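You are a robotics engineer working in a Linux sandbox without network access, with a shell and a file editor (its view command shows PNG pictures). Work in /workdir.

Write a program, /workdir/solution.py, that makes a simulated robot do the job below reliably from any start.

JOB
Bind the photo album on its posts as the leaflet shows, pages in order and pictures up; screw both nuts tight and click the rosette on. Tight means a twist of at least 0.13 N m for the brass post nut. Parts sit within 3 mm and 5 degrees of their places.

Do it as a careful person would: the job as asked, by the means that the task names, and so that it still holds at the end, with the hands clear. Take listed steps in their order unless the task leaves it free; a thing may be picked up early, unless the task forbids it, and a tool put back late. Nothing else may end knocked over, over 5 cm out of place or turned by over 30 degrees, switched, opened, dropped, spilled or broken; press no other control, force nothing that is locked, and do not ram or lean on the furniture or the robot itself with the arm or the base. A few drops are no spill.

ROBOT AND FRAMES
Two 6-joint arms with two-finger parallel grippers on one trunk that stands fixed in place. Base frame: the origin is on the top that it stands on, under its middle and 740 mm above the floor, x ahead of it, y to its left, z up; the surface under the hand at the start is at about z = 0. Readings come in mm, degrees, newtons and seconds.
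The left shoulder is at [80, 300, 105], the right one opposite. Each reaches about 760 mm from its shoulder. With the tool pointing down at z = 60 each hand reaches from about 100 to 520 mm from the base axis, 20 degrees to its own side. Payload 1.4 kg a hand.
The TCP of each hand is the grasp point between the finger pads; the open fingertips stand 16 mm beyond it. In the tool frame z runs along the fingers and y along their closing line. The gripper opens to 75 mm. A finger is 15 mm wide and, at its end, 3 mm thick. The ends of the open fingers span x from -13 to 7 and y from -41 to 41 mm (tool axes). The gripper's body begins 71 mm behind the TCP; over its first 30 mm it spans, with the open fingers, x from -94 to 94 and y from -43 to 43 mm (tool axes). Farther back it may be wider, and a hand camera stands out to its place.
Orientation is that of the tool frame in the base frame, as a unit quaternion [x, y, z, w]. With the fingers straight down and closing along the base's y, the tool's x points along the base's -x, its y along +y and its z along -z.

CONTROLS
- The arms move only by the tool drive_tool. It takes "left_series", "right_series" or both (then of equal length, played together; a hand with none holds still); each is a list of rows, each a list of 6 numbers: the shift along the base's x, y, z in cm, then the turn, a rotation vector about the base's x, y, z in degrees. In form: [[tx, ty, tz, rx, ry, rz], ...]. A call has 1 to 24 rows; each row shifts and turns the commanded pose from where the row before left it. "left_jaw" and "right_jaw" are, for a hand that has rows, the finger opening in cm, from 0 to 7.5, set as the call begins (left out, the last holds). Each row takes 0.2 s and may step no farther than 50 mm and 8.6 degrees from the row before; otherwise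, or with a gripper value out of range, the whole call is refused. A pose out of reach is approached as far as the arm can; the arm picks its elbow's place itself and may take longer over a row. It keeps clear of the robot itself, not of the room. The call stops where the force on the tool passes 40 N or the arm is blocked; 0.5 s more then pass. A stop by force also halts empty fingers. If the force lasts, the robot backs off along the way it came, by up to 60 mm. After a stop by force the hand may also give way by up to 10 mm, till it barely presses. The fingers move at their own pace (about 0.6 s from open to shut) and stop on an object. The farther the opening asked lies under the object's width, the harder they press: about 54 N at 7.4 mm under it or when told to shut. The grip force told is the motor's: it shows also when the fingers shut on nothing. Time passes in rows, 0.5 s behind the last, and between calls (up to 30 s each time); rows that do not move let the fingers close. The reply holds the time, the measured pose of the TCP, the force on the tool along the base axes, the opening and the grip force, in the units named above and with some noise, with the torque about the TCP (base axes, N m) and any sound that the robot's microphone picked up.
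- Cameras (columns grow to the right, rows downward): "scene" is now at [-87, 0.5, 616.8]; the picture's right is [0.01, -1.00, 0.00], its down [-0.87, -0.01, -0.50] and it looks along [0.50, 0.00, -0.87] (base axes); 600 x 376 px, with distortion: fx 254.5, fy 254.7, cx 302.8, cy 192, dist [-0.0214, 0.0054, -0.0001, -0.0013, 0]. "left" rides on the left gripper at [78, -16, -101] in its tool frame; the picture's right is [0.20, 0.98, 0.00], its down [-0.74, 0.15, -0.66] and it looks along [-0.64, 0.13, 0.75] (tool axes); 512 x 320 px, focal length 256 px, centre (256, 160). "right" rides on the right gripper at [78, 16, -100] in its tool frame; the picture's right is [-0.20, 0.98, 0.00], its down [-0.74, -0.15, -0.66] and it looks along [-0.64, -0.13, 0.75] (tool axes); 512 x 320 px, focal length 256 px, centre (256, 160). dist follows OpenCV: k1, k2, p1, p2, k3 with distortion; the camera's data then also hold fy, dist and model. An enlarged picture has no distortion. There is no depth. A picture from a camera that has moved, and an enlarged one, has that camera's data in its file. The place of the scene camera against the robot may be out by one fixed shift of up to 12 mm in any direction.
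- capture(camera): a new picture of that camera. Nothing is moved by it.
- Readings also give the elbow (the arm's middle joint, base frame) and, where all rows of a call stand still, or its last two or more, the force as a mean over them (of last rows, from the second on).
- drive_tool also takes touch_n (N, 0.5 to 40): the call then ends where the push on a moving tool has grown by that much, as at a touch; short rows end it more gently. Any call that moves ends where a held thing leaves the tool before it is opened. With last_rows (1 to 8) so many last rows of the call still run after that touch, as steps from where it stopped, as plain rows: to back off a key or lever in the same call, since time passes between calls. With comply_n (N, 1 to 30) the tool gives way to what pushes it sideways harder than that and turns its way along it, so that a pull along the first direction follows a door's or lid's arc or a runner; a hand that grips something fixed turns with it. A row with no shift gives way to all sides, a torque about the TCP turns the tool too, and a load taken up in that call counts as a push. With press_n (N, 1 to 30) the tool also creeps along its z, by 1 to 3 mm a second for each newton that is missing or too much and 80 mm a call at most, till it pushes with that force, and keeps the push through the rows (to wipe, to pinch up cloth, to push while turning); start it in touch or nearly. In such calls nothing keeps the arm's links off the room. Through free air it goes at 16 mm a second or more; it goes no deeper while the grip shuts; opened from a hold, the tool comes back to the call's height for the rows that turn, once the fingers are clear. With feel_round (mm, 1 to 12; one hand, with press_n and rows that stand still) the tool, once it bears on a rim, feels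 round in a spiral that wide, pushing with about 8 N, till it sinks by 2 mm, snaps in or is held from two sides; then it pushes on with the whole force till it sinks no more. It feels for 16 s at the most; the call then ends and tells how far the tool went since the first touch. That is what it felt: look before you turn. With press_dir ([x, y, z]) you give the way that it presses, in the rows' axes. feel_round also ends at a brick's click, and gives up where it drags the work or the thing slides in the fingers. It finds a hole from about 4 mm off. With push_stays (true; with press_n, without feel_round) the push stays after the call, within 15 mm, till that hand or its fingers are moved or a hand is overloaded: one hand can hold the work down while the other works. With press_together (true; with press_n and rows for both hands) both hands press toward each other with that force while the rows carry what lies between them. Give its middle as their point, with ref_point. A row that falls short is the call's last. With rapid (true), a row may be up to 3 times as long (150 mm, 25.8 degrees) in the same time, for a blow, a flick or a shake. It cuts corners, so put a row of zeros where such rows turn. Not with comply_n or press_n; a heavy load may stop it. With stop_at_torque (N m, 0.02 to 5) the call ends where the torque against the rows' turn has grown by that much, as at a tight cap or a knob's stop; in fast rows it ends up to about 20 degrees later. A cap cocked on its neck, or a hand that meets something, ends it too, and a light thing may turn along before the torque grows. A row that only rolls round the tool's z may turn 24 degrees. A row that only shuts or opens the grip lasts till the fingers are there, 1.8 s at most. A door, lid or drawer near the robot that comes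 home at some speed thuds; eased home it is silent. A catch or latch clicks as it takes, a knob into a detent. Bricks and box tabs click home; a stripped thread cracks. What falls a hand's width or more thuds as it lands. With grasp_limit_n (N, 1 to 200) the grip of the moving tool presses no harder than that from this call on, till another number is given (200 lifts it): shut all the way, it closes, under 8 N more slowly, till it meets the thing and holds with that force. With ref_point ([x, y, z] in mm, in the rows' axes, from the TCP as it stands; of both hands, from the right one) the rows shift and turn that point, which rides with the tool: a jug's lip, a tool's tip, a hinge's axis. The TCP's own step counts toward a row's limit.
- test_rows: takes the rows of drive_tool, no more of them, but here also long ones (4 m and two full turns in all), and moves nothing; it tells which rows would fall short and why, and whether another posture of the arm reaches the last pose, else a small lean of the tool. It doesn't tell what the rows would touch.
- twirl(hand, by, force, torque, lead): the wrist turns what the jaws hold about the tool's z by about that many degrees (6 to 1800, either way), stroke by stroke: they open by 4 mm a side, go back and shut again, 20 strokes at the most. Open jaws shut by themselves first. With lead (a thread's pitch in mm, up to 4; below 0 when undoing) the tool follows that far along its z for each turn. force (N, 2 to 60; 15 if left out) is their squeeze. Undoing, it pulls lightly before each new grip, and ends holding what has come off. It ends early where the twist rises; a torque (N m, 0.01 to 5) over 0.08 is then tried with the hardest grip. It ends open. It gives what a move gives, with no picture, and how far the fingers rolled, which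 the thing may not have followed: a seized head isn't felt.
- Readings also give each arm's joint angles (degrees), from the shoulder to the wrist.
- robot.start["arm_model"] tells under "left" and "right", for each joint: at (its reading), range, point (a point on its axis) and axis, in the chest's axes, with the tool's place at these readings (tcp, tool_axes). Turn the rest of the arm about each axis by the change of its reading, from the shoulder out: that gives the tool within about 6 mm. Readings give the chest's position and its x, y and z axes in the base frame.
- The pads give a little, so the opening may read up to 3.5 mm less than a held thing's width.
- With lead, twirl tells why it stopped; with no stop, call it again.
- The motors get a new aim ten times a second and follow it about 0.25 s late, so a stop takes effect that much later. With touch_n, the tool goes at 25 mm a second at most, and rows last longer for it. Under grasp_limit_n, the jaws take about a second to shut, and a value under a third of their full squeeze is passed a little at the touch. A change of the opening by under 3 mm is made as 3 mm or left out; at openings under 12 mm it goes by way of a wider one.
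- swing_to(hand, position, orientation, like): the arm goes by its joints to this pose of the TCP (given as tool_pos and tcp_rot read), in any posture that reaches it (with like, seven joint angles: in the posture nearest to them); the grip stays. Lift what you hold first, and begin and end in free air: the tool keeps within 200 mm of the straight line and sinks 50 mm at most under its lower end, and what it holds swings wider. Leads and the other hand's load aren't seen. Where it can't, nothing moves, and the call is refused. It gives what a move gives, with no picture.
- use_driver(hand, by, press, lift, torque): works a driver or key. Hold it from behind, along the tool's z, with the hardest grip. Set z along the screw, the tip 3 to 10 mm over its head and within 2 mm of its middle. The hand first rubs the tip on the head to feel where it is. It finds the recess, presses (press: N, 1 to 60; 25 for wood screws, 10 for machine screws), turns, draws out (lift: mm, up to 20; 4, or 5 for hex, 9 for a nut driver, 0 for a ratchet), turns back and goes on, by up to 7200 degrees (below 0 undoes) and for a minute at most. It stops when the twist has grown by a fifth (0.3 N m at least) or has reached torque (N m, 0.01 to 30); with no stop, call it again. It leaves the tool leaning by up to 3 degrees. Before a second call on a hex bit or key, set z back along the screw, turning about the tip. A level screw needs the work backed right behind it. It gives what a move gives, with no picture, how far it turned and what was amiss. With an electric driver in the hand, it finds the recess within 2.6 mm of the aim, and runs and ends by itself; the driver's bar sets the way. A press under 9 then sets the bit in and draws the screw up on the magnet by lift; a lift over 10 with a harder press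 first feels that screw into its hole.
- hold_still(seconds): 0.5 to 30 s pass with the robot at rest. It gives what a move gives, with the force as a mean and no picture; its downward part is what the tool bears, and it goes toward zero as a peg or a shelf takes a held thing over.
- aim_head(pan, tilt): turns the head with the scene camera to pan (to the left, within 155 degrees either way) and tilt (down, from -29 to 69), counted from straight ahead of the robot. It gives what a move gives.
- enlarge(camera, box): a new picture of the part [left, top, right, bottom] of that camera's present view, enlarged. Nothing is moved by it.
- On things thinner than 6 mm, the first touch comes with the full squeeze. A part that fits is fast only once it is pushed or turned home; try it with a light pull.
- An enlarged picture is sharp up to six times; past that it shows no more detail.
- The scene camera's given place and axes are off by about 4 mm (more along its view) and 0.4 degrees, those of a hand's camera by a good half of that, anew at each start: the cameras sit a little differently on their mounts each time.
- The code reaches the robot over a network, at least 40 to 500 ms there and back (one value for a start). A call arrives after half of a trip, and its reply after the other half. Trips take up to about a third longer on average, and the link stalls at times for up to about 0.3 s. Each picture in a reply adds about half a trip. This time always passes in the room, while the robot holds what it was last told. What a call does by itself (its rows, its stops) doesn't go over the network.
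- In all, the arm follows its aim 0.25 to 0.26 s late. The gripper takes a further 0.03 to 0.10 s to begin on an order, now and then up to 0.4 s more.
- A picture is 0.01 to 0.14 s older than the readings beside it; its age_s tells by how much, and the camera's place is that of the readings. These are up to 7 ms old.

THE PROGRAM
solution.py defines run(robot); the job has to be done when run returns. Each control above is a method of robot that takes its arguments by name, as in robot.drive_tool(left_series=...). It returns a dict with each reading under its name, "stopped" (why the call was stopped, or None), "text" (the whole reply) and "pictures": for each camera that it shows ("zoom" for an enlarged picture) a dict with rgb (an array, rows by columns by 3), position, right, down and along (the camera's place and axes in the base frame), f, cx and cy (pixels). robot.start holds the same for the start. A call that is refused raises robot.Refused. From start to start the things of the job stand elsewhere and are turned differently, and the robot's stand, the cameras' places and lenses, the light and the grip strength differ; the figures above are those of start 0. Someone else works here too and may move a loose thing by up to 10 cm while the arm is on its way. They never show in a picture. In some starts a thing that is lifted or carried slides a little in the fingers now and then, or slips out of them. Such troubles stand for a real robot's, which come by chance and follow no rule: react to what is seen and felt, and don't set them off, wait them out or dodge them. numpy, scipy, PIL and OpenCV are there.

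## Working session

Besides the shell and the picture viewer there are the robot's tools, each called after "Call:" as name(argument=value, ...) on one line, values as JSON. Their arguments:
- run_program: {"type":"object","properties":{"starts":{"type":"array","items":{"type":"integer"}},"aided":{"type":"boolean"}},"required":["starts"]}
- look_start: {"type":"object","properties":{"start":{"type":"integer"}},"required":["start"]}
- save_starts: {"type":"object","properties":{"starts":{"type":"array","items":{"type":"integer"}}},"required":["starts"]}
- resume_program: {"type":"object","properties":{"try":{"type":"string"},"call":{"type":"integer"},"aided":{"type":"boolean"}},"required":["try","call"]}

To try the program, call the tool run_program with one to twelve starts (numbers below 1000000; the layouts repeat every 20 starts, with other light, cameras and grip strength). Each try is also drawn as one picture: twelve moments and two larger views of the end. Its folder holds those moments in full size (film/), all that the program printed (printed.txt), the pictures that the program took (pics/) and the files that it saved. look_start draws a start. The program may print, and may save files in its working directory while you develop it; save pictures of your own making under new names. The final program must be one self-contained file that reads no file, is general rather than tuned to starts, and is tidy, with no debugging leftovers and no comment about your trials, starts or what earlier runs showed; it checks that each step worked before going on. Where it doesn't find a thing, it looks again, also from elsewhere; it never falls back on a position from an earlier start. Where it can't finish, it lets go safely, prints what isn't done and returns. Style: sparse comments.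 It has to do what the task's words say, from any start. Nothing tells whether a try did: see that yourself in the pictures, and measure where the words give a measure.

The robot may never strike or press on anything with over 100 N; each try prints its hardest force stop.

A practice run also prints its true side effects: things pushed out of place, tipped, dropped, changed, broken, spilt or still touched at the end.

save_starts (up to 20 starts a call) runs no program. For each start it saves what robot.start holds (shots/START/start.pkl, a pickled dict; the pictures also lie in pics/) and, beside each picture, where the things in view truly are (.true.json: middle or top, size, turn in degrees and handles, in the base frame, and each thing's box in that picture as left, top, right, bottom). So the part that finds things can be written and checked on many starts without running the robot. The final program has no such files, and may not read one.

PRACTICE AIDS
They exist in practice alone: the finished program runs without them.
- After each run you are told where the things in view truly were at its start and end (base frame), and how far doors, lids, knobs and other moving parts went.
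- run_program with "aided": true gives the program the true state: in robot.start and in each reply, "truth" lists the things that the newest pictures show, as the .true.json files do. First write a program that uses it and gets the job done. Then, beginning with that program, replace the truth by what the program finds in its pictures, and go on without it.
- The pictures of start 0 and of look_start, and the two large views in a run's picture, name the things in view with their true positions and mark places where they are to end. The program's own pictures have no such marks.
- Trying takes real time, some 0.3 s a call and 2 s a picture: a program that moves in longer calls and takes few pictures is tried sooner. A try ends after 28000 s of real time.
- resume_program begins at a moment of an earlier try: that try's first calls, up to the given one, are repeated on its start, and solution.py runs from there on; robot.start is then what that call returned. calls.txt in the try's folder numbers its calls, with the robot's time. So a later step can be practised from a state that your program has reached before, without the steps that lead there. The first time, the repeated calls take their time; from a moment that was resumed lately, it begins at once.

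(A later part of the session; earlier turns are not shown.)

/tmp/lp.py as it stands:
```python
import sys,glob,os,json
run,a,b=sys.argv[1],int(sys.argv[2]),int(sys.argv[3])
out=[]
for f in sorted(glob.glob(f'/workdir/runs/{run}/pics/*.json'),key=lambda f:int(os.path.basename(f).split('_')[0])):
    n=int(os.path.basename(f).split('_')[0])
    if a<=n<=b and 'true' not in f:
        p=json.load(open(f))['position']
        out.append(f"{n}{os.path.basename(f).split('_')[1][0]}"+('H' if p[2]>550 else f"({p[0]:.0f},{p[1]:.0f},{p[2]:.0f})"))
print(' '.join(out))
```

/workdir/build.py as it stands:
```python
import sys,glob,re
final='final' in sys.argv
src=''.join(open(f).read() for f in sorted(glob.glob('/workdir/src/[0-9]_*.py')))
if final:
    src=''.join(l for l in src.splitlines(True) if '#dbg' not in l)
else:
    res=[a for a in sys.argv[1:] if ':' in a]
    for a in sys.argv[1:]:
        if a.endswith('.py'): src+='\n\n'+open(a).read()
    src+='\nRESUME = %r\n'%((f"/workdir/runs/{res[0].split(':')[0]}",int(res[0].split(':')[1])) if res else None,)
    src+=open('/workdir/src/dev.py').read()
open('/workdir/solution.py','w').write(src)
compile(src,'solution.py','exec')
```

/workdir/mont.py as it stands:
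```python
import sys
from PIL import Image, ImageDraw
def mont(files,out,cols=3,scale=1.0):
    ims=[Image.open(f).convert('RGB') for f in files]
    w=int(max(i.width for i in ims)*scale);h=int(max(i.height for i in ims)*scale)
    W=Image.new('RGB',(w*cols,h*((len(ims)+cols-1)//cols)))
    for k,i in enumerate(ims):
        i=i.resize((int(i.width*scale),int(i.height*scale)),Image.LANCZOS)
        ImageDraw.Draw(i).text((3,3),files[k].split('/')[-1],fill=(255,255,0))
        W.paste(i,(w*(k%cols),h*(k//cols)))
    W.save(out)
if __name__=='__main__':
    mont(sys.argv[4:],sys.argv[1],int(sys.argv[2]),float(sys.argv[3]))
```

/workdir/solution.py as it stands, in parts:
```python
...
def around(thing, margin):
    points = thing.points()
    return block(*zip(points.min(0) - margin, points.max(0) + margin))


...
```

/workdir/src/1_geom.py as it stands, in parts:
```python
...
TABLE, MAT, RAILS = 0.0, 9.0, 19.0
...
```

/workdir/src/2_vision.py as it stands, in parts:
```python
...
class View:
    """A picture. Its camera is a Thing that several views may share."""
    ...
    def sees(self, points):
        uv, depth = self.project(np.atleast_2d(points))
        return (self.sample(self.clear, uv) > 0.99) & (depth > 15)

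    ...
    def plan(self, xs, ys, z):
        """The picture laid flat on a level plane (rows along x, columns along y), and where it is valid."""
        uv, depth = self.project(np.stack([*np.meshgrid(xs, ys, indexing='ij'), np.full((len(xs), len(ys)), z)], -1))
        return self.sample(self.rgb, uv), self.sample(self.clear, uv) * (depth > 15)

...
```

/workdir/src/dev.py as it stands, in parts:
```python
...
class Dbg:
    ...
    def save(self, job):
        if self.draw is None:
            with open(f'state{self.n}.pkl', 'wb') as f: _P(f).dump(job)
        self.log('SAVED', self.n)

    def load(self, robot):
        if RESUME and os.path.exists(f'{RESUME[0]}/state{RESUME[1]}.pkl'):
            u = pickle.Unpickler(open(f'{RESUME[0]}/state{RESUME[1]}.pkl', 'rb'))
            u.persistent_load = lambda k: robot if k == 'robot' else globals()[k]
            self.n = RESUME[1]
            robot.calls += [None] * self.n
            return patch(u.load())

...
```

Call:
resume_program(try="062_start203", call=1029, aided=true)

```text
start 203: the program ran to its end; ended at 1301 s after 25 calls; force stops 1, the hardest at 40 N; side effects: album front is still touched; album rosette is still touched; picture: runs/064_start203/film.png
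truly, at the start (base frame, mm): blue album page middle [341.0, 282.0, 23.0], turned -90.0 degrees; brown spacer strip middle [255.0, -108.0, 21.0], turned -90.0 degrees; yellow album page middle [515.0, -108.0, 23.0], turned -90.0 degrees; brown spacer strip middle [305.0, -108.0, 21.0], turned -90.0 degrees; pink album page middle [515.0, 282.0, 23.0], turned -90.0 degrees; brown spacer strip middle [355.0, -108.0, 21.0], turned -90.0 degrees; green album page middle [254.0, 282.0, 23.0], turned -90.0 degrees; brown spacer strip middle [455.0, 87.0, 21.0], turned -90.0 degrees; orange album page middle [428.0, -108.0, 23.0], turned -90.0 degrees; brown spacer strip middle [505.0, 87.0, 21.0], turned -90.0 degrees; teal front cover middle [428.0, 282.0, 24.0], turned -90.0 degrees; brass post nut middle [217.0, 35.0, 16.0], turned -146.0 degrees; brass post nut middle [218.0, -8.0, 16.0], turned 121.0 degrees; red rosette stud middle [132.0, 161.0, 6.0], turned 73.0 degrees; letter e block middle [418.0, -282.0, 21.0], turned -93.0 degrees; heart block middle [344.0, -282.0, 21.0], turned -89.0 degrees
truly, at the end (base frame, mm): blue album page middle [343.0, 88.0, 20.0], turned -91.0 degrees; yellow album page middle [343.0, 87.0, 27.0], turned -92.0 degrees; brown spacer strip middle [363.0, 87.0, 27.0], turned -92.0 degrees; pink album page middle [344.0, 88.0, 34.0], turned -91.0 degrees; green album page middle [345.0, 88.0, 40.0], turned -91.0 degrees; brown spacer strip middle [365.0, 88.0, 40.0], turned -91.0 degrees; orange album page middle [345.0, 88.0, 47.0], turned -91.0 degrees; brown spacer strip middle [365.0, 87.0, 47.0], turned -91.0 degrees; teal front cover middle [346.0, 88.0, 56.0], turned -92.0 degrees; brass post nut middle [368.0,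 137.0, 61.0], turned -102.0 degrees; brass post nut middle [365.0, 37.0, 61.0], turned 126.0 degrees; red rosette stud middle [339.0, 89.0, 64.0], turned 16.0 degrees; teal back cover middle [344.0, 88.0, 39.0], turned -92.0 degrees; grey project board middle [380.0, 87.0, 10.0], turned -90.0 degrees; letter k block middle [270.0, -282.0, 21.0], turned -85.0 degrees; heart block middle [344.0, -282.0, 21.0], turned -89.0 degrees
None [([337.0, 89.0, 64.0], 1)]
0 [335.2, 81.7, 73.7] [2.6, -2.7, 10.1] 27.0 None None [([337.0, 89.0, 64.0], 1)]
1 [335.2, 81.8, 73.2] [1.0, -3.7, 12.6] 27.0 None None [([337.0, 89.0, 64.0], 1)]
2 [335.2, 82.0, 72.9] [0.3, -3.9, 17.4] 27.0 None None [([337.0, 89.0, 63.0], 1)]
3 [335.0, 82.2, 71.9] [-0.6, -3.0, 19.6] 27.0 None None [([337.0, 89.0, 63.0], 2)]
4 [335.0, 82.4, 71.4] [-1.1, -3.6, 22.5] 27.0 None None [([337.0, 89.0, 63.0], 2)]
5 [334.9, 82.2, 71.1] [-1.4, -2.5, 22.7] 27.0 None None [([337.0, 89.0, 63.0], 2)]
6 [334.2, 83.2, 69.6] [-2.0, -3.4, 26.5] 27.0 None None [([337.0, 89.0, 63.0], 2)]
7 [333.9, 83.6, 68.1] [-1.6, -4.2, 28.3] 27.0 None None [([337.0, 89.0, 63.0], 2)]
8 [334.2, 83.9, 66.5] [-1.4, -5.8, 28.7] 27.0 None None [([338.0, 89.0, 63.0], 2)]
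9 [334.3, 83.6, 65.9] [-0.3, -4.9, 31.4] 27.0 None None [([338.0, 89.0, 63.0], 2)]
10 [334.4, 83.6, 65.5] [-1.3, -5.3, 34.2] 27.0 None None [([338.0, 89.0, 63.0], 2)]
11 [336.7, 82.5, 72.6] [-1.1, -1.9, 17.4] 27.0 None stopped in row 3 (left hand): the force on the tool passed its limit at 40 N (the readings are from after the stop); the commanded pose is now the measured one [([339.0, 89.0, 64.0], 3)]
```

```bash
cd /workdir; cp /tmp/final_062.py solution.py; python3 /tmp/lp.py 062_start203 740 1062 | tr ' ' '\n' | grep -E "zH|r\(" | tr '\n' ' '; echo; python3 /tmp/lp.py 062_start203 900 1062 | cut -c1-1500
```

```text
837r(233,-252,225) 838zH 849zH 850zH 851zH 852zH 859zH 860zH 861zH 862zH 889zH 890zH 904r(251,-2,223) 913zH 914zH 931r(236,-252,223) 932zH 1060r(233,-251,226) 1061zH 
901z(246,55,129) 904r(251,-2,223) 913zH 914zH 918z(189,-88,200) 920z(186,-88,155) 926z(187,-88,200) 931r(236,-252,223) 932zH 933z(236,-252,223) 936z(371,214,194) 937z(236,-252,223) 939z(369,213,186) 940z(236,-252,223) 942z(370,212,181) 943z(236,-252,223) 945z(370,212,177) 946z(236,-252,223) 949z(348,60,180) 967z(236,-251,223) 982z(236,-251,223) 1000z(236,-251,223) 1018z(319,72,176) 1025z(320,74,175) 1030z(319,72,175) 1036z(236,-251,222) 1041z(69,204,197) 1043z(68,205,139) 1055z(71,205,196) 1060r(233,-251,226) 1061zH 1062z(233,-251,226)
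```

```bash
cd /workdir; P=runs/062_start203/pics; python3 mont.py /tmp/m.png 4 0.62 $(for n in 932 1061 1121 1156 1062 1066 1072 1078 1081 1084 1087 1090); do :; done 2>/dev/null; python3 mont.py /tmp/m.png 4 0.62 $(for n in 932 1061 1121 1156 1062 1066 1072 1078 1081 1084 1087 1090; do echo $P/${n}_zoom.png; done)
```

```text
bash: syntax error near unexpected token `)'
bash: `cd /workdir; P=runs/062_start203/pics; python3 mont.py /tmp/m.png 4 0.62 $(for n in 932 1061 1121 1156 1062 1066 1072 1078 1081 1084 1087 1090); do :; done 2>/dev/null; python3 mont.py /tmp/m.png 4 0.62 $(for n in 932 1061 1121 1156 1062 1066 1072 1078 1081 1084 1087 1090; do echo $P/${n}_zoom.png; done)'
```

```bash
cd /workdir; cp /tmp/final_062.py solution.py; P=runs/062_start203/pics; F=""; for n in 838 932 1061 1156 933 946 967 1000 1036 1062 1066 1090; do F="$F $P/${n}_zoom.png"; done; python3 mont.py /tmp/m.png 4 0.62 $F
```

```text
(no output)
```

View /tmp/m.png

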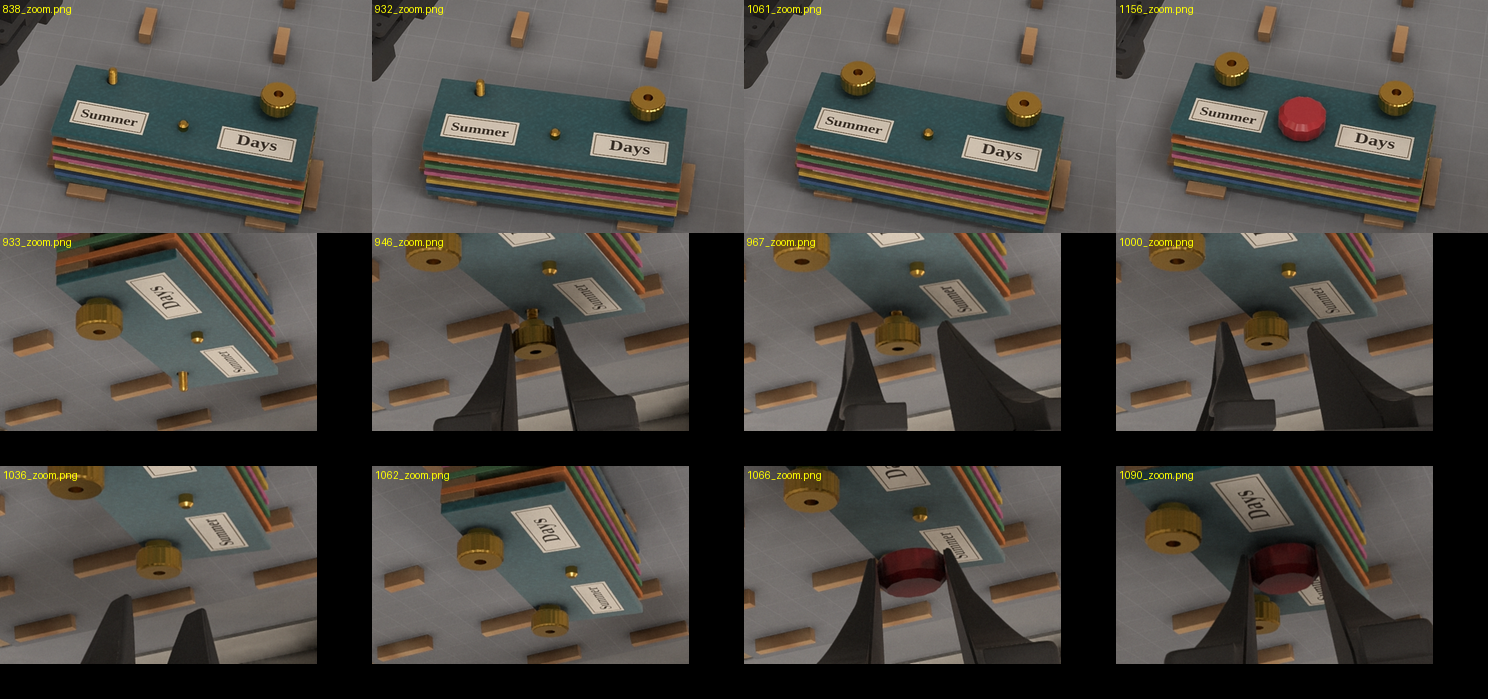

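```bash
cd /workdir; python3 /tmp/lp.py 062_start203 836 932; awk '$1>=783 && $1<=880' runs/062_start203/calls.txt | awk '{printf "%s:%s ", $1,substr($4,1,2)}'; P=runs/062_start203/pics; F=$(ls $P/*.png | awk -F/ '{split($NF,a,"_"); if (a[1]>=849 && a[1]<=914) print a[1], $0}' | sort -n | cut -d' ' -f2 | grep -vE "/(850|851|859|860|861|913)_" | head -16); python3 mont.py /tmp/m.png 4 0.58 $F
```

```text
837r(233,-252,225) 838zH 839z(233,-252,225) 849zH 850zH 851zH 852zH 857z(403,184,217) 859zH 860zH 861zH 862zH 866z(351,155,218) 868z(414,127,175) 877z(360,147,220) 880l(244,324,105) 889zH 890zH 895z(246,59,83) 901z(246,55,129) 904r(251,-2,223) 913zH 914zH 918z(189,-88,200) 920z(186,-88,155) 926z(187,-88,200) 931r(236,-252,223) 932zH
783:en 784:en 785:te 786:dr 787:ho 788:ho 789:dr 790:dr 791:dr 792:dr 793:en 794:en 795:en 796:en 797:te 798:te 799:te 800:dr 801:en 802:dr 803:en 804:en 805:en 806:en 807:te 808:te 809:dr 810:en 811:dr 812:en 813:dr 814:dr 815:dr 816:dr 817:dr 818:dr 819:dr 820:dr 821:en 822:te 823:dr 824:ca 825:dr 826:dr 827:dr 828:dr 829:ho 830:dr 831:dr 832:en 833:en 834:te 835:te 836:dr 837:dr 838:en 839:dr 840:dr 841:dr 842:dr 843:dr 844:en 845:te 846:dr 847:ca 848:dr 849:dr 850:dr 851:dr 852:ho 853:dr 854:dr 855:dr 856:en 857:en 858:te 859:dr 860:en 861:dr 862:en 863:dr 864:dr 865:dr 866:dr 867:dr 868:en 869:te 870:dr 871:dr 872:ho 873:ca 874:en 875:en 876:te 877:dr 878:en 879:en 880:dr 
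```

View /tmp/m.png

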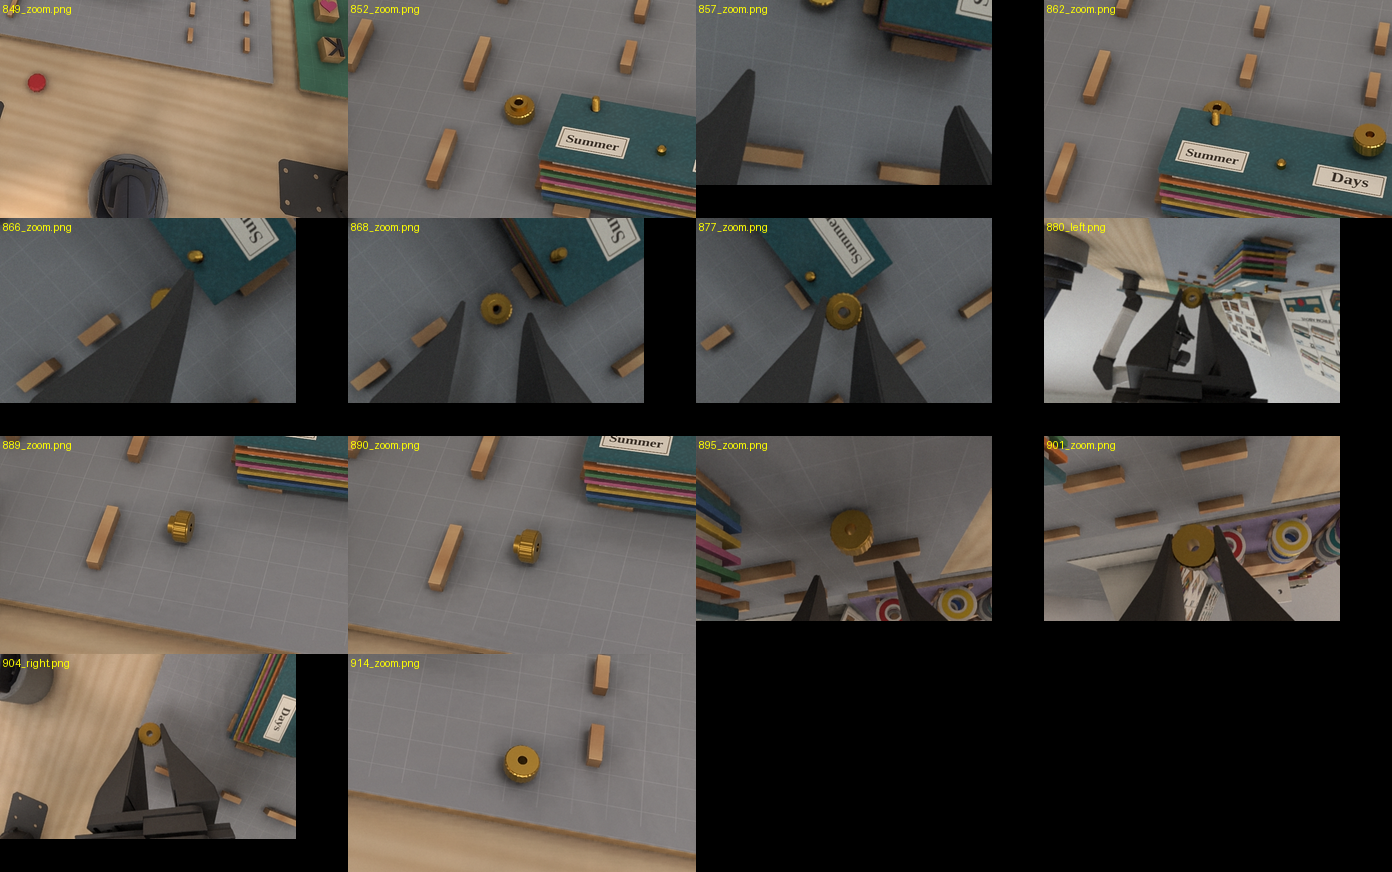

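```bash
cd /workdir; cat src/1_geom.py | sed -n 1,103p | grep -vE '^\s*$' | cut -c1-140; sed -n 300,312p src/2_vision.py; sed -n 85,132p src/dev.py; python3 build.py; cat > /tmp/base.py <<'EOF'
import sys,pickle,os,shutil,json,glob
import numpy as np
from PIL import Image
G={'__name__':'sol'};exec(compile(open('/workdir/solution.py').read(),'solution.py','exec'),G)
globals().update({k:v for k,v in G.items() if not k.startswith('__')})
def pic(f):
    p=json.load(open(f[:-3]+'json'));p['rgb']=np.array(Image.open(f).convert('RGB'));return p
def state(f,robot=None):
    u=pickle.Unpickler(open(f'/workdir/runs/{f}.pkl','rb'))
    u.persistent_load=lambda k: robot if k=='robot' else G[k]
    return u.load()
EOF
python3 - <<'EOF'
exec(open('/tmp/base.py').read())
job=state('063_start203/state'+str(sorted(int(f.split('state')[1][:-4]) for f in glob.glob('/workdir/runs/063_start203/state*.pkl'))[1]))
rec=pickle.load(open('/workdir/runs/063_start203/rec.pkl','rb'))
ims=[]
for c in rec[:120]:
    if c and c[0]=='enlarge' and c[1]['camera']=='scene':
        v=View(c[2]['pictures']['zoom'],job.head.camera,job.head.cast)
        if v.sees(around(job.back,14)).all():
            b=job.back.p
            rgb,_=v.plan(b[0]+np.arange(50,-50,-.25),b[1]+np.arange(100,-100,-.25),RAILS);ims.append((v.f,rgb))
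im=max(ims,key=lambda i:i[0])[1].astype('u1').copy()
for y in range(-80,81,20): cv2.line(im,(400-4*y,385),(400-4*y,399),(255,255,0),1)
Image.fromarray(im).save('/tmp/m.png')
EOF
```

```text
"""Binds the photo album: threads pages, spacers and cover on the posts, screws both nuts down, clicks the rosette on.
Lengths are in mm, poses are 4 x 4 matrices in the base frame. A flat part's origin is the middle of its
underside, with x toward its holes; a round part's origin is the middle of its underside, with z as its axis.
"""
from collections import namedtuple
from functools import lru_cache
from itertools import product
import cv2
import numpy as np
from scipy.spatial.transform import Rotation
LEAFLET = ['blue', 'spacer', 'yellow', 'spacer', 'pink', 'spacer', 'green', 'spacer', 'orange', 'spacer', 'cover']
TABLE, MAT, RAILS = 0.0, 9.0, 19.0
POSTS = np.array([[20.0, -50.0], [20.0, 50.0]])
POST_TOP, SHOULDER = 56.0, 44.5
STUD, STUD_HEIGHT = np.array([-8.0, 0.0]), 6.0
FINGERTIP = 16.0
UP = np.array([0.0, 0.0, 1.0])
class Trouble(Exception):
    pass
def unit(v):
    return v / (np.linalg.norm(v, axis=-1, keepdims=True) + 1e-12)
def turn(vector):
    return cv2.Rodrigues(np.asarray(vector, float))[0]
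def turn_of(R):
    return Rotation.from_matrix(R[:3, :3]).as_rotvec()
def pose(p=(0, 0, 0), R=np.eye(3)):
    T = np.eye(4)
    T[:3, :3], T[:3, 3] = R, p
    return T
def spin(x=0.0, y=0.0, z=0.0):
    return pose(R=turn(np.radians([x, y, z])))
def shift(x=0.0, y=0.0, z=0.0):
    return pose((x, y, z))
def inv(T):
    return pose(-T[:3, :3].T @ T[:3, 3], T[:3, :3].T)
def carry(T, points):
    return np.asarray(points, float) @ T[:3, :3].T + T[:3, 3]
def nudge(T, d):
    """Shifts a pose by d[:3] and turns it about its own origin by d[3:], both in base axes."""
    return pose(T[:3, 3] + d[:3], turn(d[3:]) @ T[:3, :3])
def between(A, B):
    return np.r_[B[:3, 3] - A[:3, 3], turn_of(B[:3, :3] @ A[:3, :3].T)]
def apart(A, B):
    d = between(A, B)
    return np.linalg.norm(d[:3]), np.degrees(np.linalg.norm(d[3:]))
def heading(T):
    return np.degrees(np.arctan2(T[1, 0], T[0, 0]))
def lean(T):
    return np.degrees(np.arccos(np.clip(T[2, 2], -1, 1)))
def level(T):
    return shift(*T[:3, 3]) @ spin(z=heading(T))
def pointing(yaw, tilt=0.0):
    """Tool orientation: fingers down, turned by yaw, then tilted about the closing line (below 0 lowers the camera)."""
    return spin(z=yaw) @ spin(y=180) @ spin(y=tilt)
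def spread(mm, degrees):
    """Covariance of a pose from its standard deviations."""
    return np.diag(np.r_[np.ones(3) * mm, np.radians(np.ones(3) * degrees)] ** 2)
def block(*ranges):
    return np.array(list(product(*ranges)), float)
def lathe(profile, at=(0, 0), n=32):
    a = np.arange(n) * 2 * np.pi / n
    return np.vstack([np.c_[at[0] + r * np.cos(a), at[1] + r * np.sin(a), np.full(n, z)] for r, z in profile])
    X, Y = np.meshgrid(xs, ys, indexing='ij')
    found = []
    while len(found) < most and best.max() > 0.2:
        i = np.unravel_index(best.argmax(), best.shape)
        T = shift(X[i], Y[i], z) @ spin(z=which[i])
        found.append(Thing(kind, T))
        local = np.abs(np.stack([X - X[i], Y - Y[i]], -1) @ T[:2, :2])
        best[(local[..., 0] < 1.6 * half_width(kind)) & (local[..., 1] < 100)] = -1
    return found


def spot_round(view, kind, xs, ys, z):
    """Rough middles of the nuts or rosettes within a region, best first."""
class Recorder:
    def __init__(self, robot, old=None, upto=0):
        self.robot, self.Refused = robot, robot.Refused
        self.old, self.upto = old, upto
        self.start = old[0] if old else robot.start
        self.calls = [self.start]

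    def __getattr__(self, name):
        def call(**kw):
            DBG.n += 1
            if DBG.n <= self.upto:
                was, _, r = self.old[DBG.n]
                if was != name: raise SystemExit(f'replay out of step at {DBG.n}: {was} vs {name}')
                if r.get('pictures'):
                    r = dict(r, pictures={c: dict(p, rgb=cv2.imdecode(p['rgb'], 1)) for c, p in r['pictures'].items()})
            else:
                try:
                    r = getattr(self.robot, name)(**kw)
                except self.Refused as e:
                    r = {'refused': str(e)}
            DBG.t = r.get('time_s', DBG.t)
            s = dict(r)
            if r.get('pictures'):
                s['pictures'] = {c: dict(p, rgb=cv2.imencode('.png', p['rgb'])[1]) for c, p in r['pictures'].items()} if DBG.draw is None else None
            self.calls.append((name, kw, s))
            if 'refused' in r:
                DBG.log('REFUSED', name, r['refused']); raise self.Refused(r['refused'])
            return r
        return call


_run = run
def run(robot):
    import io, sys
    old = pickle.load(open(RESUME[0] + '/rec.pkl', 'rb')) if RESUME else None
    rec = Recorder(robot, old, RESUME[1] if RESUME else 0)
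    out, buf = sys.stdout, io.StringIO()
    sys.stdout = buf
    t = time.time()
    try:
        _run(rec)
    except BaseException:
        traceback.print_exc(file=buf)
    finally:
        sys.stdout = out
        pickle.dump(rec.calls, open('rec.pkl', 'wb'))
        open('log.txt', 'w').write(buf.getvalue())
        print(buf.getvalue()[-150:], f'real {time.time() - t:.0f}s')Traceback (most recent call last):
  File "<stdin>", line 6, in <module>
KeyError: 0
```

View /tmp/m.png

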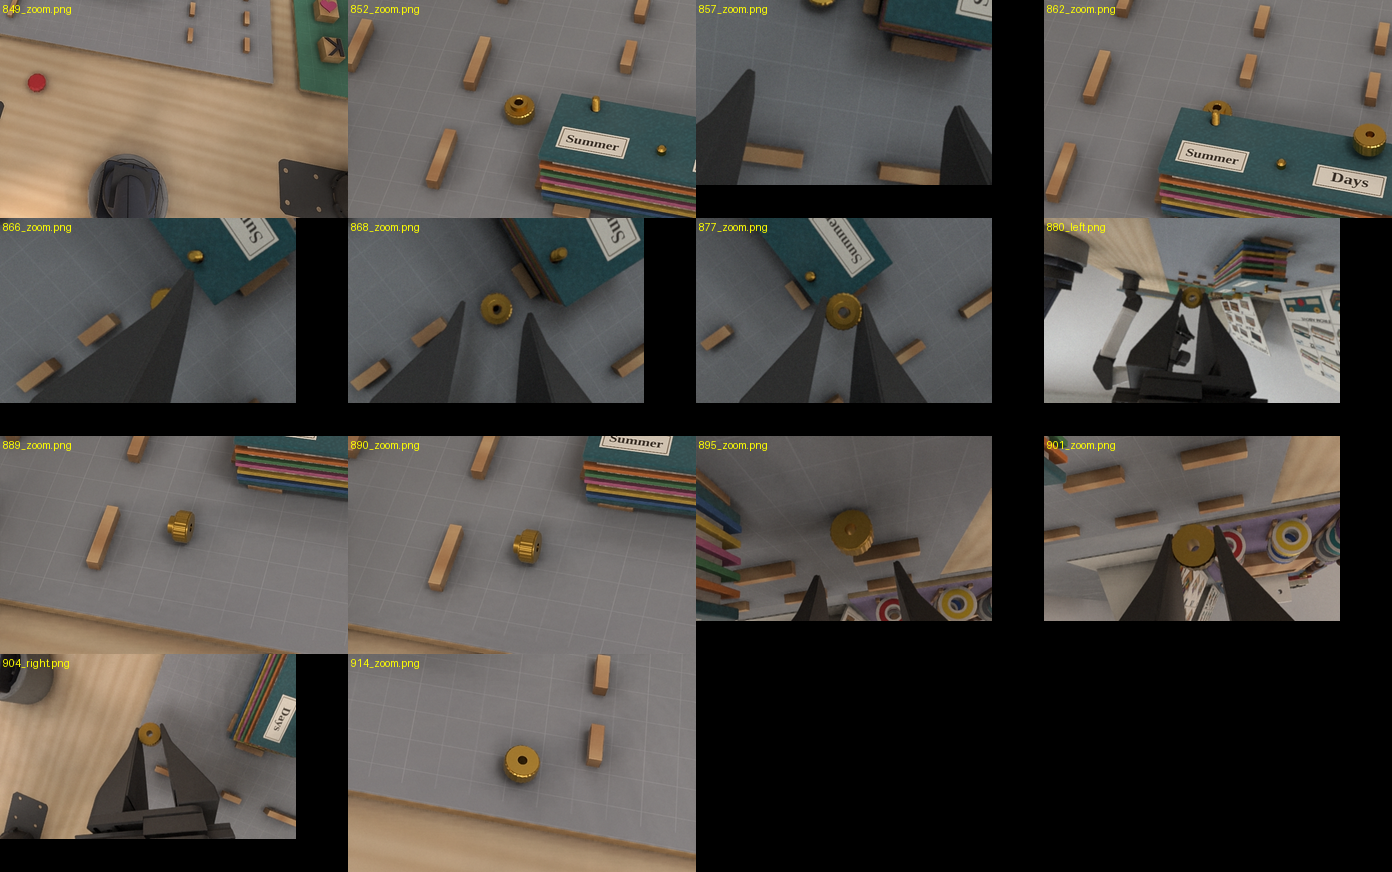

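```bash
cd /workdir; ls; wc -l src/*.py; cat build.py | head -60
```

```text
an.py
build.py
exp_base.py
kin.py
lay.txt
lib.py
mont.py
pics
replay.py
runs
shape_fit.py
shots
solution.py
src
start0
sub.py
vis0.py
   103 src/1_geom.py
   489 src/2_vision.py
   383 src/3_arm.py
   206 src/4_job.py
   294 src/5_flat.py
   256 src/6_round.py
   290 src/7_fit.py
     6 src/9_run.py
   132 src/dev.py
  2159 total
import sys,glob,re
final='final' in sys.argv
src=''.join(open(f).read() for f in sorted(glob.glob('/workdir/src/[0-9]_*.py')))
if final:
    src=''.join(l for l in src.splitlines(True) if '#dbg' not in l)
else:
    res=[a for a in sys.argv[1:] if ':' in a]
    for a in sys.argv[1:]:
        if a.endswith('.py'): src+='\n\n'+open(a).read()
    src+='\nRESUME = %r\n'%((f"/workdir/runs/{res[0].split(':')[0]}",int(res[0].split(':')[1])) if res else None,)
    src+=open('/workdir/src/dev.py').read()
open('/workdir/solution.py','w').write(src)
compile(src,'solution.py','exec')
```

```bash
cd /workdir; cat src/7_fit.py
```

```text
SNUG, TIGHT, FIRM = 0.1, 0.13, 0.28
ENTERED = 1.8


class Binder(Handler):
    """Screws the nuts down and clicks the rosette on. Places 0 and 1 are the posts, place 2 is the stud."""

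    def target(self, k):
        if k < 2:
            return carry(self.posts.T, (*POSTS[k], POST_TOP))
        return carry(self.stack[-1].T, (*STUD, thickness('cover') + STUD_HEIGHT))

    def over(self, k, yaw, height):
        """The upright tool pose that has the held part's underside that high over a post or the stud."""
        R = pointing(yaw)
        return shift(*(self.target(k) + height * UP - carry(R, self.hold[:3, 3]))) @ R

    def anchor(self, arm, others=()):
        """Corrects a hand's pose by its own view of the cover; gives the view, or None."""
        cover = self.stack[-1]
        view = arm.look(np.vstack([around(cover, 3), carry(arm.T, block((-25, 25), (-25, 25), (0, 25)))]))
        for nut in self.fitted:
            view.hide(nut.points(), 2)
        clear = view.clear.copy()
        if arm.load:
            view.hide(Thing(arm.load.kind, arm.T @ self.hold).points(), 4)
        fit = Fit([view], [cover, *others], {view.camera: spread((3, 3, 2), 0.3)}, (5, 2, 1, 1))
        view.clear = clear
        DBG.log('   anchor', between(arm.T @ arm.seat(), view.camera.T) * DEG, fit.count())  #dbg
        if not fit.holds(hits=45, share=0.27):
            return None
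        arm.fix = view.camera.T @ inv(arm.T @ arm.seat()) @ arm.fix
        return view

    def from_side(self, arm, points):
        view = self.other(arm).look(points, 6)
        view.camera = self.eye
        arm.mask(view)
        return view

    def askew(self, views, thing, hits):
        """Whether the held part's outlines fit much better if it is tipped in the fingers."""
        for azimuth in range(0, 360, 60):
            trial = round_part(thing.kind, middle(thing), (spin(z=azimuth) @ spin(y=20))[:3, 2])
            if Fit(views, [trial], {trial: spread(2, 6)}).count()[0] > 1.4 * max(hits, 30) and lean(trial.T) > 12:
                return True
        return False

    def track_round(self, arm, thing, k):
        """Measures the held part against the album with both hands' cameras."""
        for reach in (2.5, 4, 6):
            own, point = self.anchor(arm), self.target(k)
            thing.T = arm.T @ self.hold
            if own is not None:
                side = self.from_side(arm, np.vstack([around(thing, 12), point]))
                side.hide(point + lathe([(3, 0), (3, -12)], n=8), 1)
                fit = Fit([own, side], [thing], {thing: spread(2, 2 if k < 2 else 0.3)}, (reach, 2, 1, 1))
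                DBG.log('   track', between(arm.T @ self.hold, thing.T) * DEG, fit.count(thing, own), fit.count(thing, side), 'in hand', carry(inv(arm.T), middle(thing)), 'miss', thing.p - point, 'lean', lean(thing.T), arm.force)  #dbg
                if not fit.holds(share=0.45) and self.askew([own, side], thing, fit.count()[0]):
                    raise Trouble(f'the {thing.kind} is askew in the fingers')
                if all(fit.holds(thing, view, 8, 0.25) for view in (own, side)):
                    self.hold = inv(arm.T) @ thing.T
                    return thing.p - point
            arm.rest()
        raise Trouble(f'the {thing.kind} is not seen in the fingers')

    def aside(self, arm, yaw):
        """A pose to wait at, out of the watching cameras' way."""
        T = shift(*self.target(2)[:2] + (0, 170 * arm.sign), HOVER)
        poses = [arm.within_reach(T @ pointing(yaw + a)) for a in (0, 20, 40, 60)]
        return max(poses, key=lambda P: min(2.5, arm.room(arm.solve(P))))

    def put_on(self, arm, thing, k, depth):
        """Lines the held part up over a post or the stud and slides it on that far; where it catches, it sways.
        Once it has entered it is not lifted again, as the album would come along."""
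        yaw = max((-105, -90, -120, -135, -75),
                  key=lambda a: min(4, *(arm.room(arm.solve(self.over(k, a, h))) for h in (0, 16))))
        arm.travel(self.aside(arm, yaw))
        self.watch(self.other(arm))
        self.sight_posts(arm)
        arm.travel(hover(self.over(k, yaw, 0)))
        self.placer, aim, catches = arm, np.inf, 0
        for i in range(25):
            miss = self.track_round(arm, thing, k)
            off, z, lag = np.linalg.norm(miss[:2]), miss[2], max(0, arm.T[2, 3] - aim)
            caught, on, last = lag > 2, z < -ENTERED, i == 24 or catches > 7
            DBG.log('   lag', lag, 'CAUGHT' * int(caught))  #dbg
            if z < -depth or (on and last):
                return
            if last:
                break
            push = on or (z < 4 and off < (2 if z < 1 else 0.7 + 0.04 * i))
            goal, gain = self.over(k, yaw, min(z, 1) - 3.5 - caught if push else 2.5), 0.5 if push else 0.8
            d = between(arm.T, goal) * [gain, gain, 1, 1, 1, 0] + np.r_[0, 0, lag * caught, 0, 0, 0]
            aim, catches = goal[2, 3] if push else np.inf, catches + caught
            if push and caught:
                arm.sway(d, 1.8, catches)
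            else:
                arm.slide(d, pace=4)
        raise Trouble(f'the {thing.kind} does not go on')

    def at_post(self, arm, k, yaw):
        """The tool pose that has the pads on a nut on post k, leaning outward if the arm's reach asks for that."""
        top = self.target(k)
        across = np.cross(unit((top - arm.pivots[0]) * [1, 1, 0]), UP)
        for angle in np.radians(np.arange(0, 10, 0.5)):
            T = pose(top, turn(across * angle)) @ pointing(yaw) @ shift(2, 0, -11.5 if k < 2 else -14)
            if arm.room(arm.solve(T)) > 2.5:
                break
        return T

    def arc(self, arm, k, end, step):
        start = end + (heading(arm.T) - end) % 360 - 180
        start -= 360 * round((start - arm.bearing(self.target(k))) / 360)
        return [self.at_post(arm, k, yaw) for yaw in np.linspace(start, end, int(abs(end - start) / step) + 2)]

    def depth(self, arm, thing, k):
        """How far a part's underside is below the tip of its post or stud, gauged by the cover; 0 if it isn't there."""
        tip = self.target(k)
        view = self.from_side(arm, tip + block(*[(-25, 25)] * 3))
        view.camera, clear = Thing('camera', self.eye.T), view.clear.copy()
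        for j in range(k + 1):
            view.hide(self.target(j) + lathe([(16, -11), (16, 12)]))
        Fit([view], [self.stack[-1]], {view.camera: spread((3, 3, 0.05), 0.01)}, (4, 2, 1))
        DBG.log('   slid', view.camera.p - self.eye.p)  #dbg
        view.clear = clear
        play, across = spread((0.3, 0.3, 3), 0.2), unit(np.cross(UP, tip - view.camera.p))
        play[:3, :3] += 4 * np.outer(across, across)
        found = []
        for down in (3, 5.5, 8, 10.5):
            thing.T = pose(tip - down * UP, thing.T[:3, :3])
            found.append((Fit([view], [thing], {thing: play}, (5, 2, 1)).count(), thing.T))
        (hits, share), thing.T = max(found, key=lambda f: f[0])
        DBG.log('depth', thing.p - tip, (hits, share), [f[0][0] for f in found], DBG.truth(self.robot, thing.kind))  #dbg
        return (tip[2] - thing.p[2]) * (hits >= 20 and share >= 0.27)

    def regrip(self, arm, nut, k, yaw, squeeze, look=False):
        arm.trace(self.arc(arm, k, yaw, 23), rapid=True)
        for _ in range(2):
            if look:
                self.anchor(arm, [nut])
            if apart(arm.T, self.at_post(arm, k, yaw))[0] > 1.5:
                arm.move(self.at_post(arm, k, yaw), within=1.5)
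            arm.jaw(0, grasp_limit_n=squeeze)
            DBG.log('regrip', between(self.at_post(arm, k, yaw), arm.T) * DEG, arm.gap, arm.force)  #dbg
            if abs(arm.gap + 1 - 2 * RADIUS['nut']) < 3:
                return
            arm.jaw(40)
            look = True
        raise Trouble('the fingers do not find the nut on its post')

    def wind(self, arm, k, yaw, torque, drop):
        """Turns the gripped nut clockwise to that yaw or till the twist reaches the torque, and lets go."""
        fast = torque <= SNUG
        poses = self.arc(arm, k, yaw, 15 if fast else 3)
        poses = [shift(z=-drop * i / len(poses)) @ T for i, T in enumerate(poses)]
        stop = arm.trace(poses, catch_up=False, rapid=fast, stop_at_torque=torque)['stopped'] or ''
        DBG.log('wind', torque, stop[:60], heading(arm.T) % 360 - 180, between(poses[-1], arm.T)[:3], arm.gap, arm.force, arm.twist)  #dbg
        arm.jaw(40)
        return stop

    def tighten(self, arm, nut, k):
        """Short pulls under the hardest grip, till two of them meet the torque. A weak grip slips before FIRM."""
        ahead, met = arm.bearing(self.target(k)), 0
        for torque in (FIRM,) * 5 + (TIGHT + 0.05,) * 3:
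            self.regrip(arm, nut, k, ahead + 70, 200, True)
            met += 'torque' in self.wind(arm, k, ahead + 40, torque, 0)
            if met == 2:
                return True
        return False

    def screw(self, arm, nut, k):
        """Runs a nut down in long strokes under a light grip and tightens it."""
        ahead, drop = arm.bearing(self.target(k)), 1.0
        arm.jaw(40)
        for stroke in range(32):
            self.regrip(arm, nut, k, ahead + 95, 25, stroke == 0)
            if self.wind(arm, k, ahead - 95, SNUG, drop) and self.tighten(arm, nut, k):
                break
            if stroke % 3 == 2:
                drop = 3.0 if 0 < self.depth(arm, nut, k) < 7 else 1.0
        else:
            raise Trouble('a nut does not come tight')
        arm.move(arm.within_reach(shift(z=24) @ arm.T))
        if self.depth(arm, nut, k) < 9:
            raise Trouble('a nut is tight but not down on the cover')

    def resume(self, arm, kind, k):
        """The part that an earlier go has left on a post or the stud, with the open fingers round it; or None."""
        yaw = arm.bearing(self.target(k)) - 60
        arm.travel(self.aside(arm, yaw), 45)
        self.watch(self.other(arm))
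        self.sight_posts(arm)
        thing = Thing(kind, np.eye(4))
        if self.depth(arm, thing, k) < (2 if k < 2 else 4):
            return None
        T = self.at_post(arm, k, yaw)
        arm.travel(arm.above(T))
        self.anchor(arm, [thing])
        arm.move(T, within=1.5)
        return thing

    def mount(self, kind, k):
        """Gets a round part on its post or stud with the nearer arm, and leaves the hand there."""
        arm = self.nearer(self.posts)
        thing = self.resume(arm, kind, k) if self.placer and not arm.load else None
        if thing is None:
            thing = arm.load or self.fetch(kind, arm)
            DBG.save(self)  #dbg
            self.put_on(arm, thing, k, 5 if k < 2 else 3.5)
        return arm, thing

    def fit_nut(self, k):
        arm, nut = self.mount('nut', k)
        self.screw(arm, nut, k)
        self.fitted.append(nut)

    def click_on(self):
        """Presses the rosette on its stud a little harder each time, till it snaps."""
        arm, rosette = self.mount('rosette', 2)
        if not (arm.load or arm.grip(rosette, 2 * RADIUS['rosette'])):
            raise Trouble('the fingers do not find the rosette on its stud')
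        aim = arm.T[2, 3]
        for _ in range(16):
            reply, aim = arm.slide(np.r_[0, 0, -2, 0, 0, 0], pace=2), aim - 2
            DBG.log('press', arm.T[:3, 3], lean(arm.T), arm.force)  #dbg
            snapped = 'snap' in str(reply.get('heard'))
            if snapped or reply['stopped'] or arm.force[2] > 34:
                break
        if not reply['stopped']:
            arm.slide(np.r_[0, 0, max(0, arm.T[2, 3] - aim - 3), 0, 0, 0], pace=4)
        arm.release()
        arm.slide(np.r_[0, 0, 25, 0, 0, 0])
        if self.depth(arm, rosette, 2) < (4.5 if snapped else 6.1):
            raise Trouble('the rosette has not clicked on')
        self.fitted.append(rosette)

    def engaged(self, arm):
        """Whether the round part in a hand is on its post or stud, so that a pull would lift the album."""
        if not arm.load or arm.load.kind not in RADIUS:
            return False
        miss = (arm.T @ self.hold)[:3, 3] - self.target(len(self.fitted))
        return np.linalg.norm(miss[:2]) < 4 and miss[2] < -ENTERED

    def lift_clear(self, arm):
        arm.rest()
        if self.engaged(arm) or (not arm.load and arm.gap < 60):
            arm.release()
        arm.rise()

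    def fold_away(self, arm):
        if arm.load:
            arm.put_back()
            self.placer = None
        arm.park()

    def recover(self, keep):
        """Gets both hands clear. Unless it is to be kept for another go, a held part goes back to where it lay."""
        album = self.posts.p if self.posts else 0
        arms = sorted(self.arms, key=lambda a: (bool(a.load), -np.linalg.norm(a.T[:3, 3] - album)))
        for action, arm in product((self.lift_clear, self.fold_away), arms):
            try:
                if action == self.lift_clear or not (keep and arm.load):
                    action(arm)
            except Exception as trouble:
                print(f'While clearing the {arm.side} hand: {trouble}.')

    def work(self):
        steps = [('finding the album', self.survey), ('finding the small parts', self.scan)]
        steps += [(f'calibrating the {arm.side} arm', self.calibrate, arm) for arm in self.arms]
        steps += [(f'the {kind} part', self.add, kind) for kind in LEAFLET]
        steps += [('the first nut', self.fit_nut, 0), ('the second nut', self.fit_nut, 1)]
        steps += [('the rosette', self.click_on)]
        failures = 0
        while self.done < len(steps) and failures < 6:
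            DBG.save(self)  #dbg
            name, step, *arguments = steps[self.done]
            try:
                step(*arguments)
                self.done, failures, self.disturbed, self.placer = self.done + 1, 0, False, None
            except Exception as trouble:
                print(f'Trouble with {name}: {trouble}.')
                DBG.log('TROUBLE', traceback.format_exc()[-600:])  #dbg
                failures, self.disturbed = failures + 1, True
                self.recover(keep=failures % 2)
        self.recover(keep=False)
        undone = ', '.join(step[0] for step in steps[self.done:])
        print(f'Not done: {undone}.' if undone else 'The album is bound.')
```

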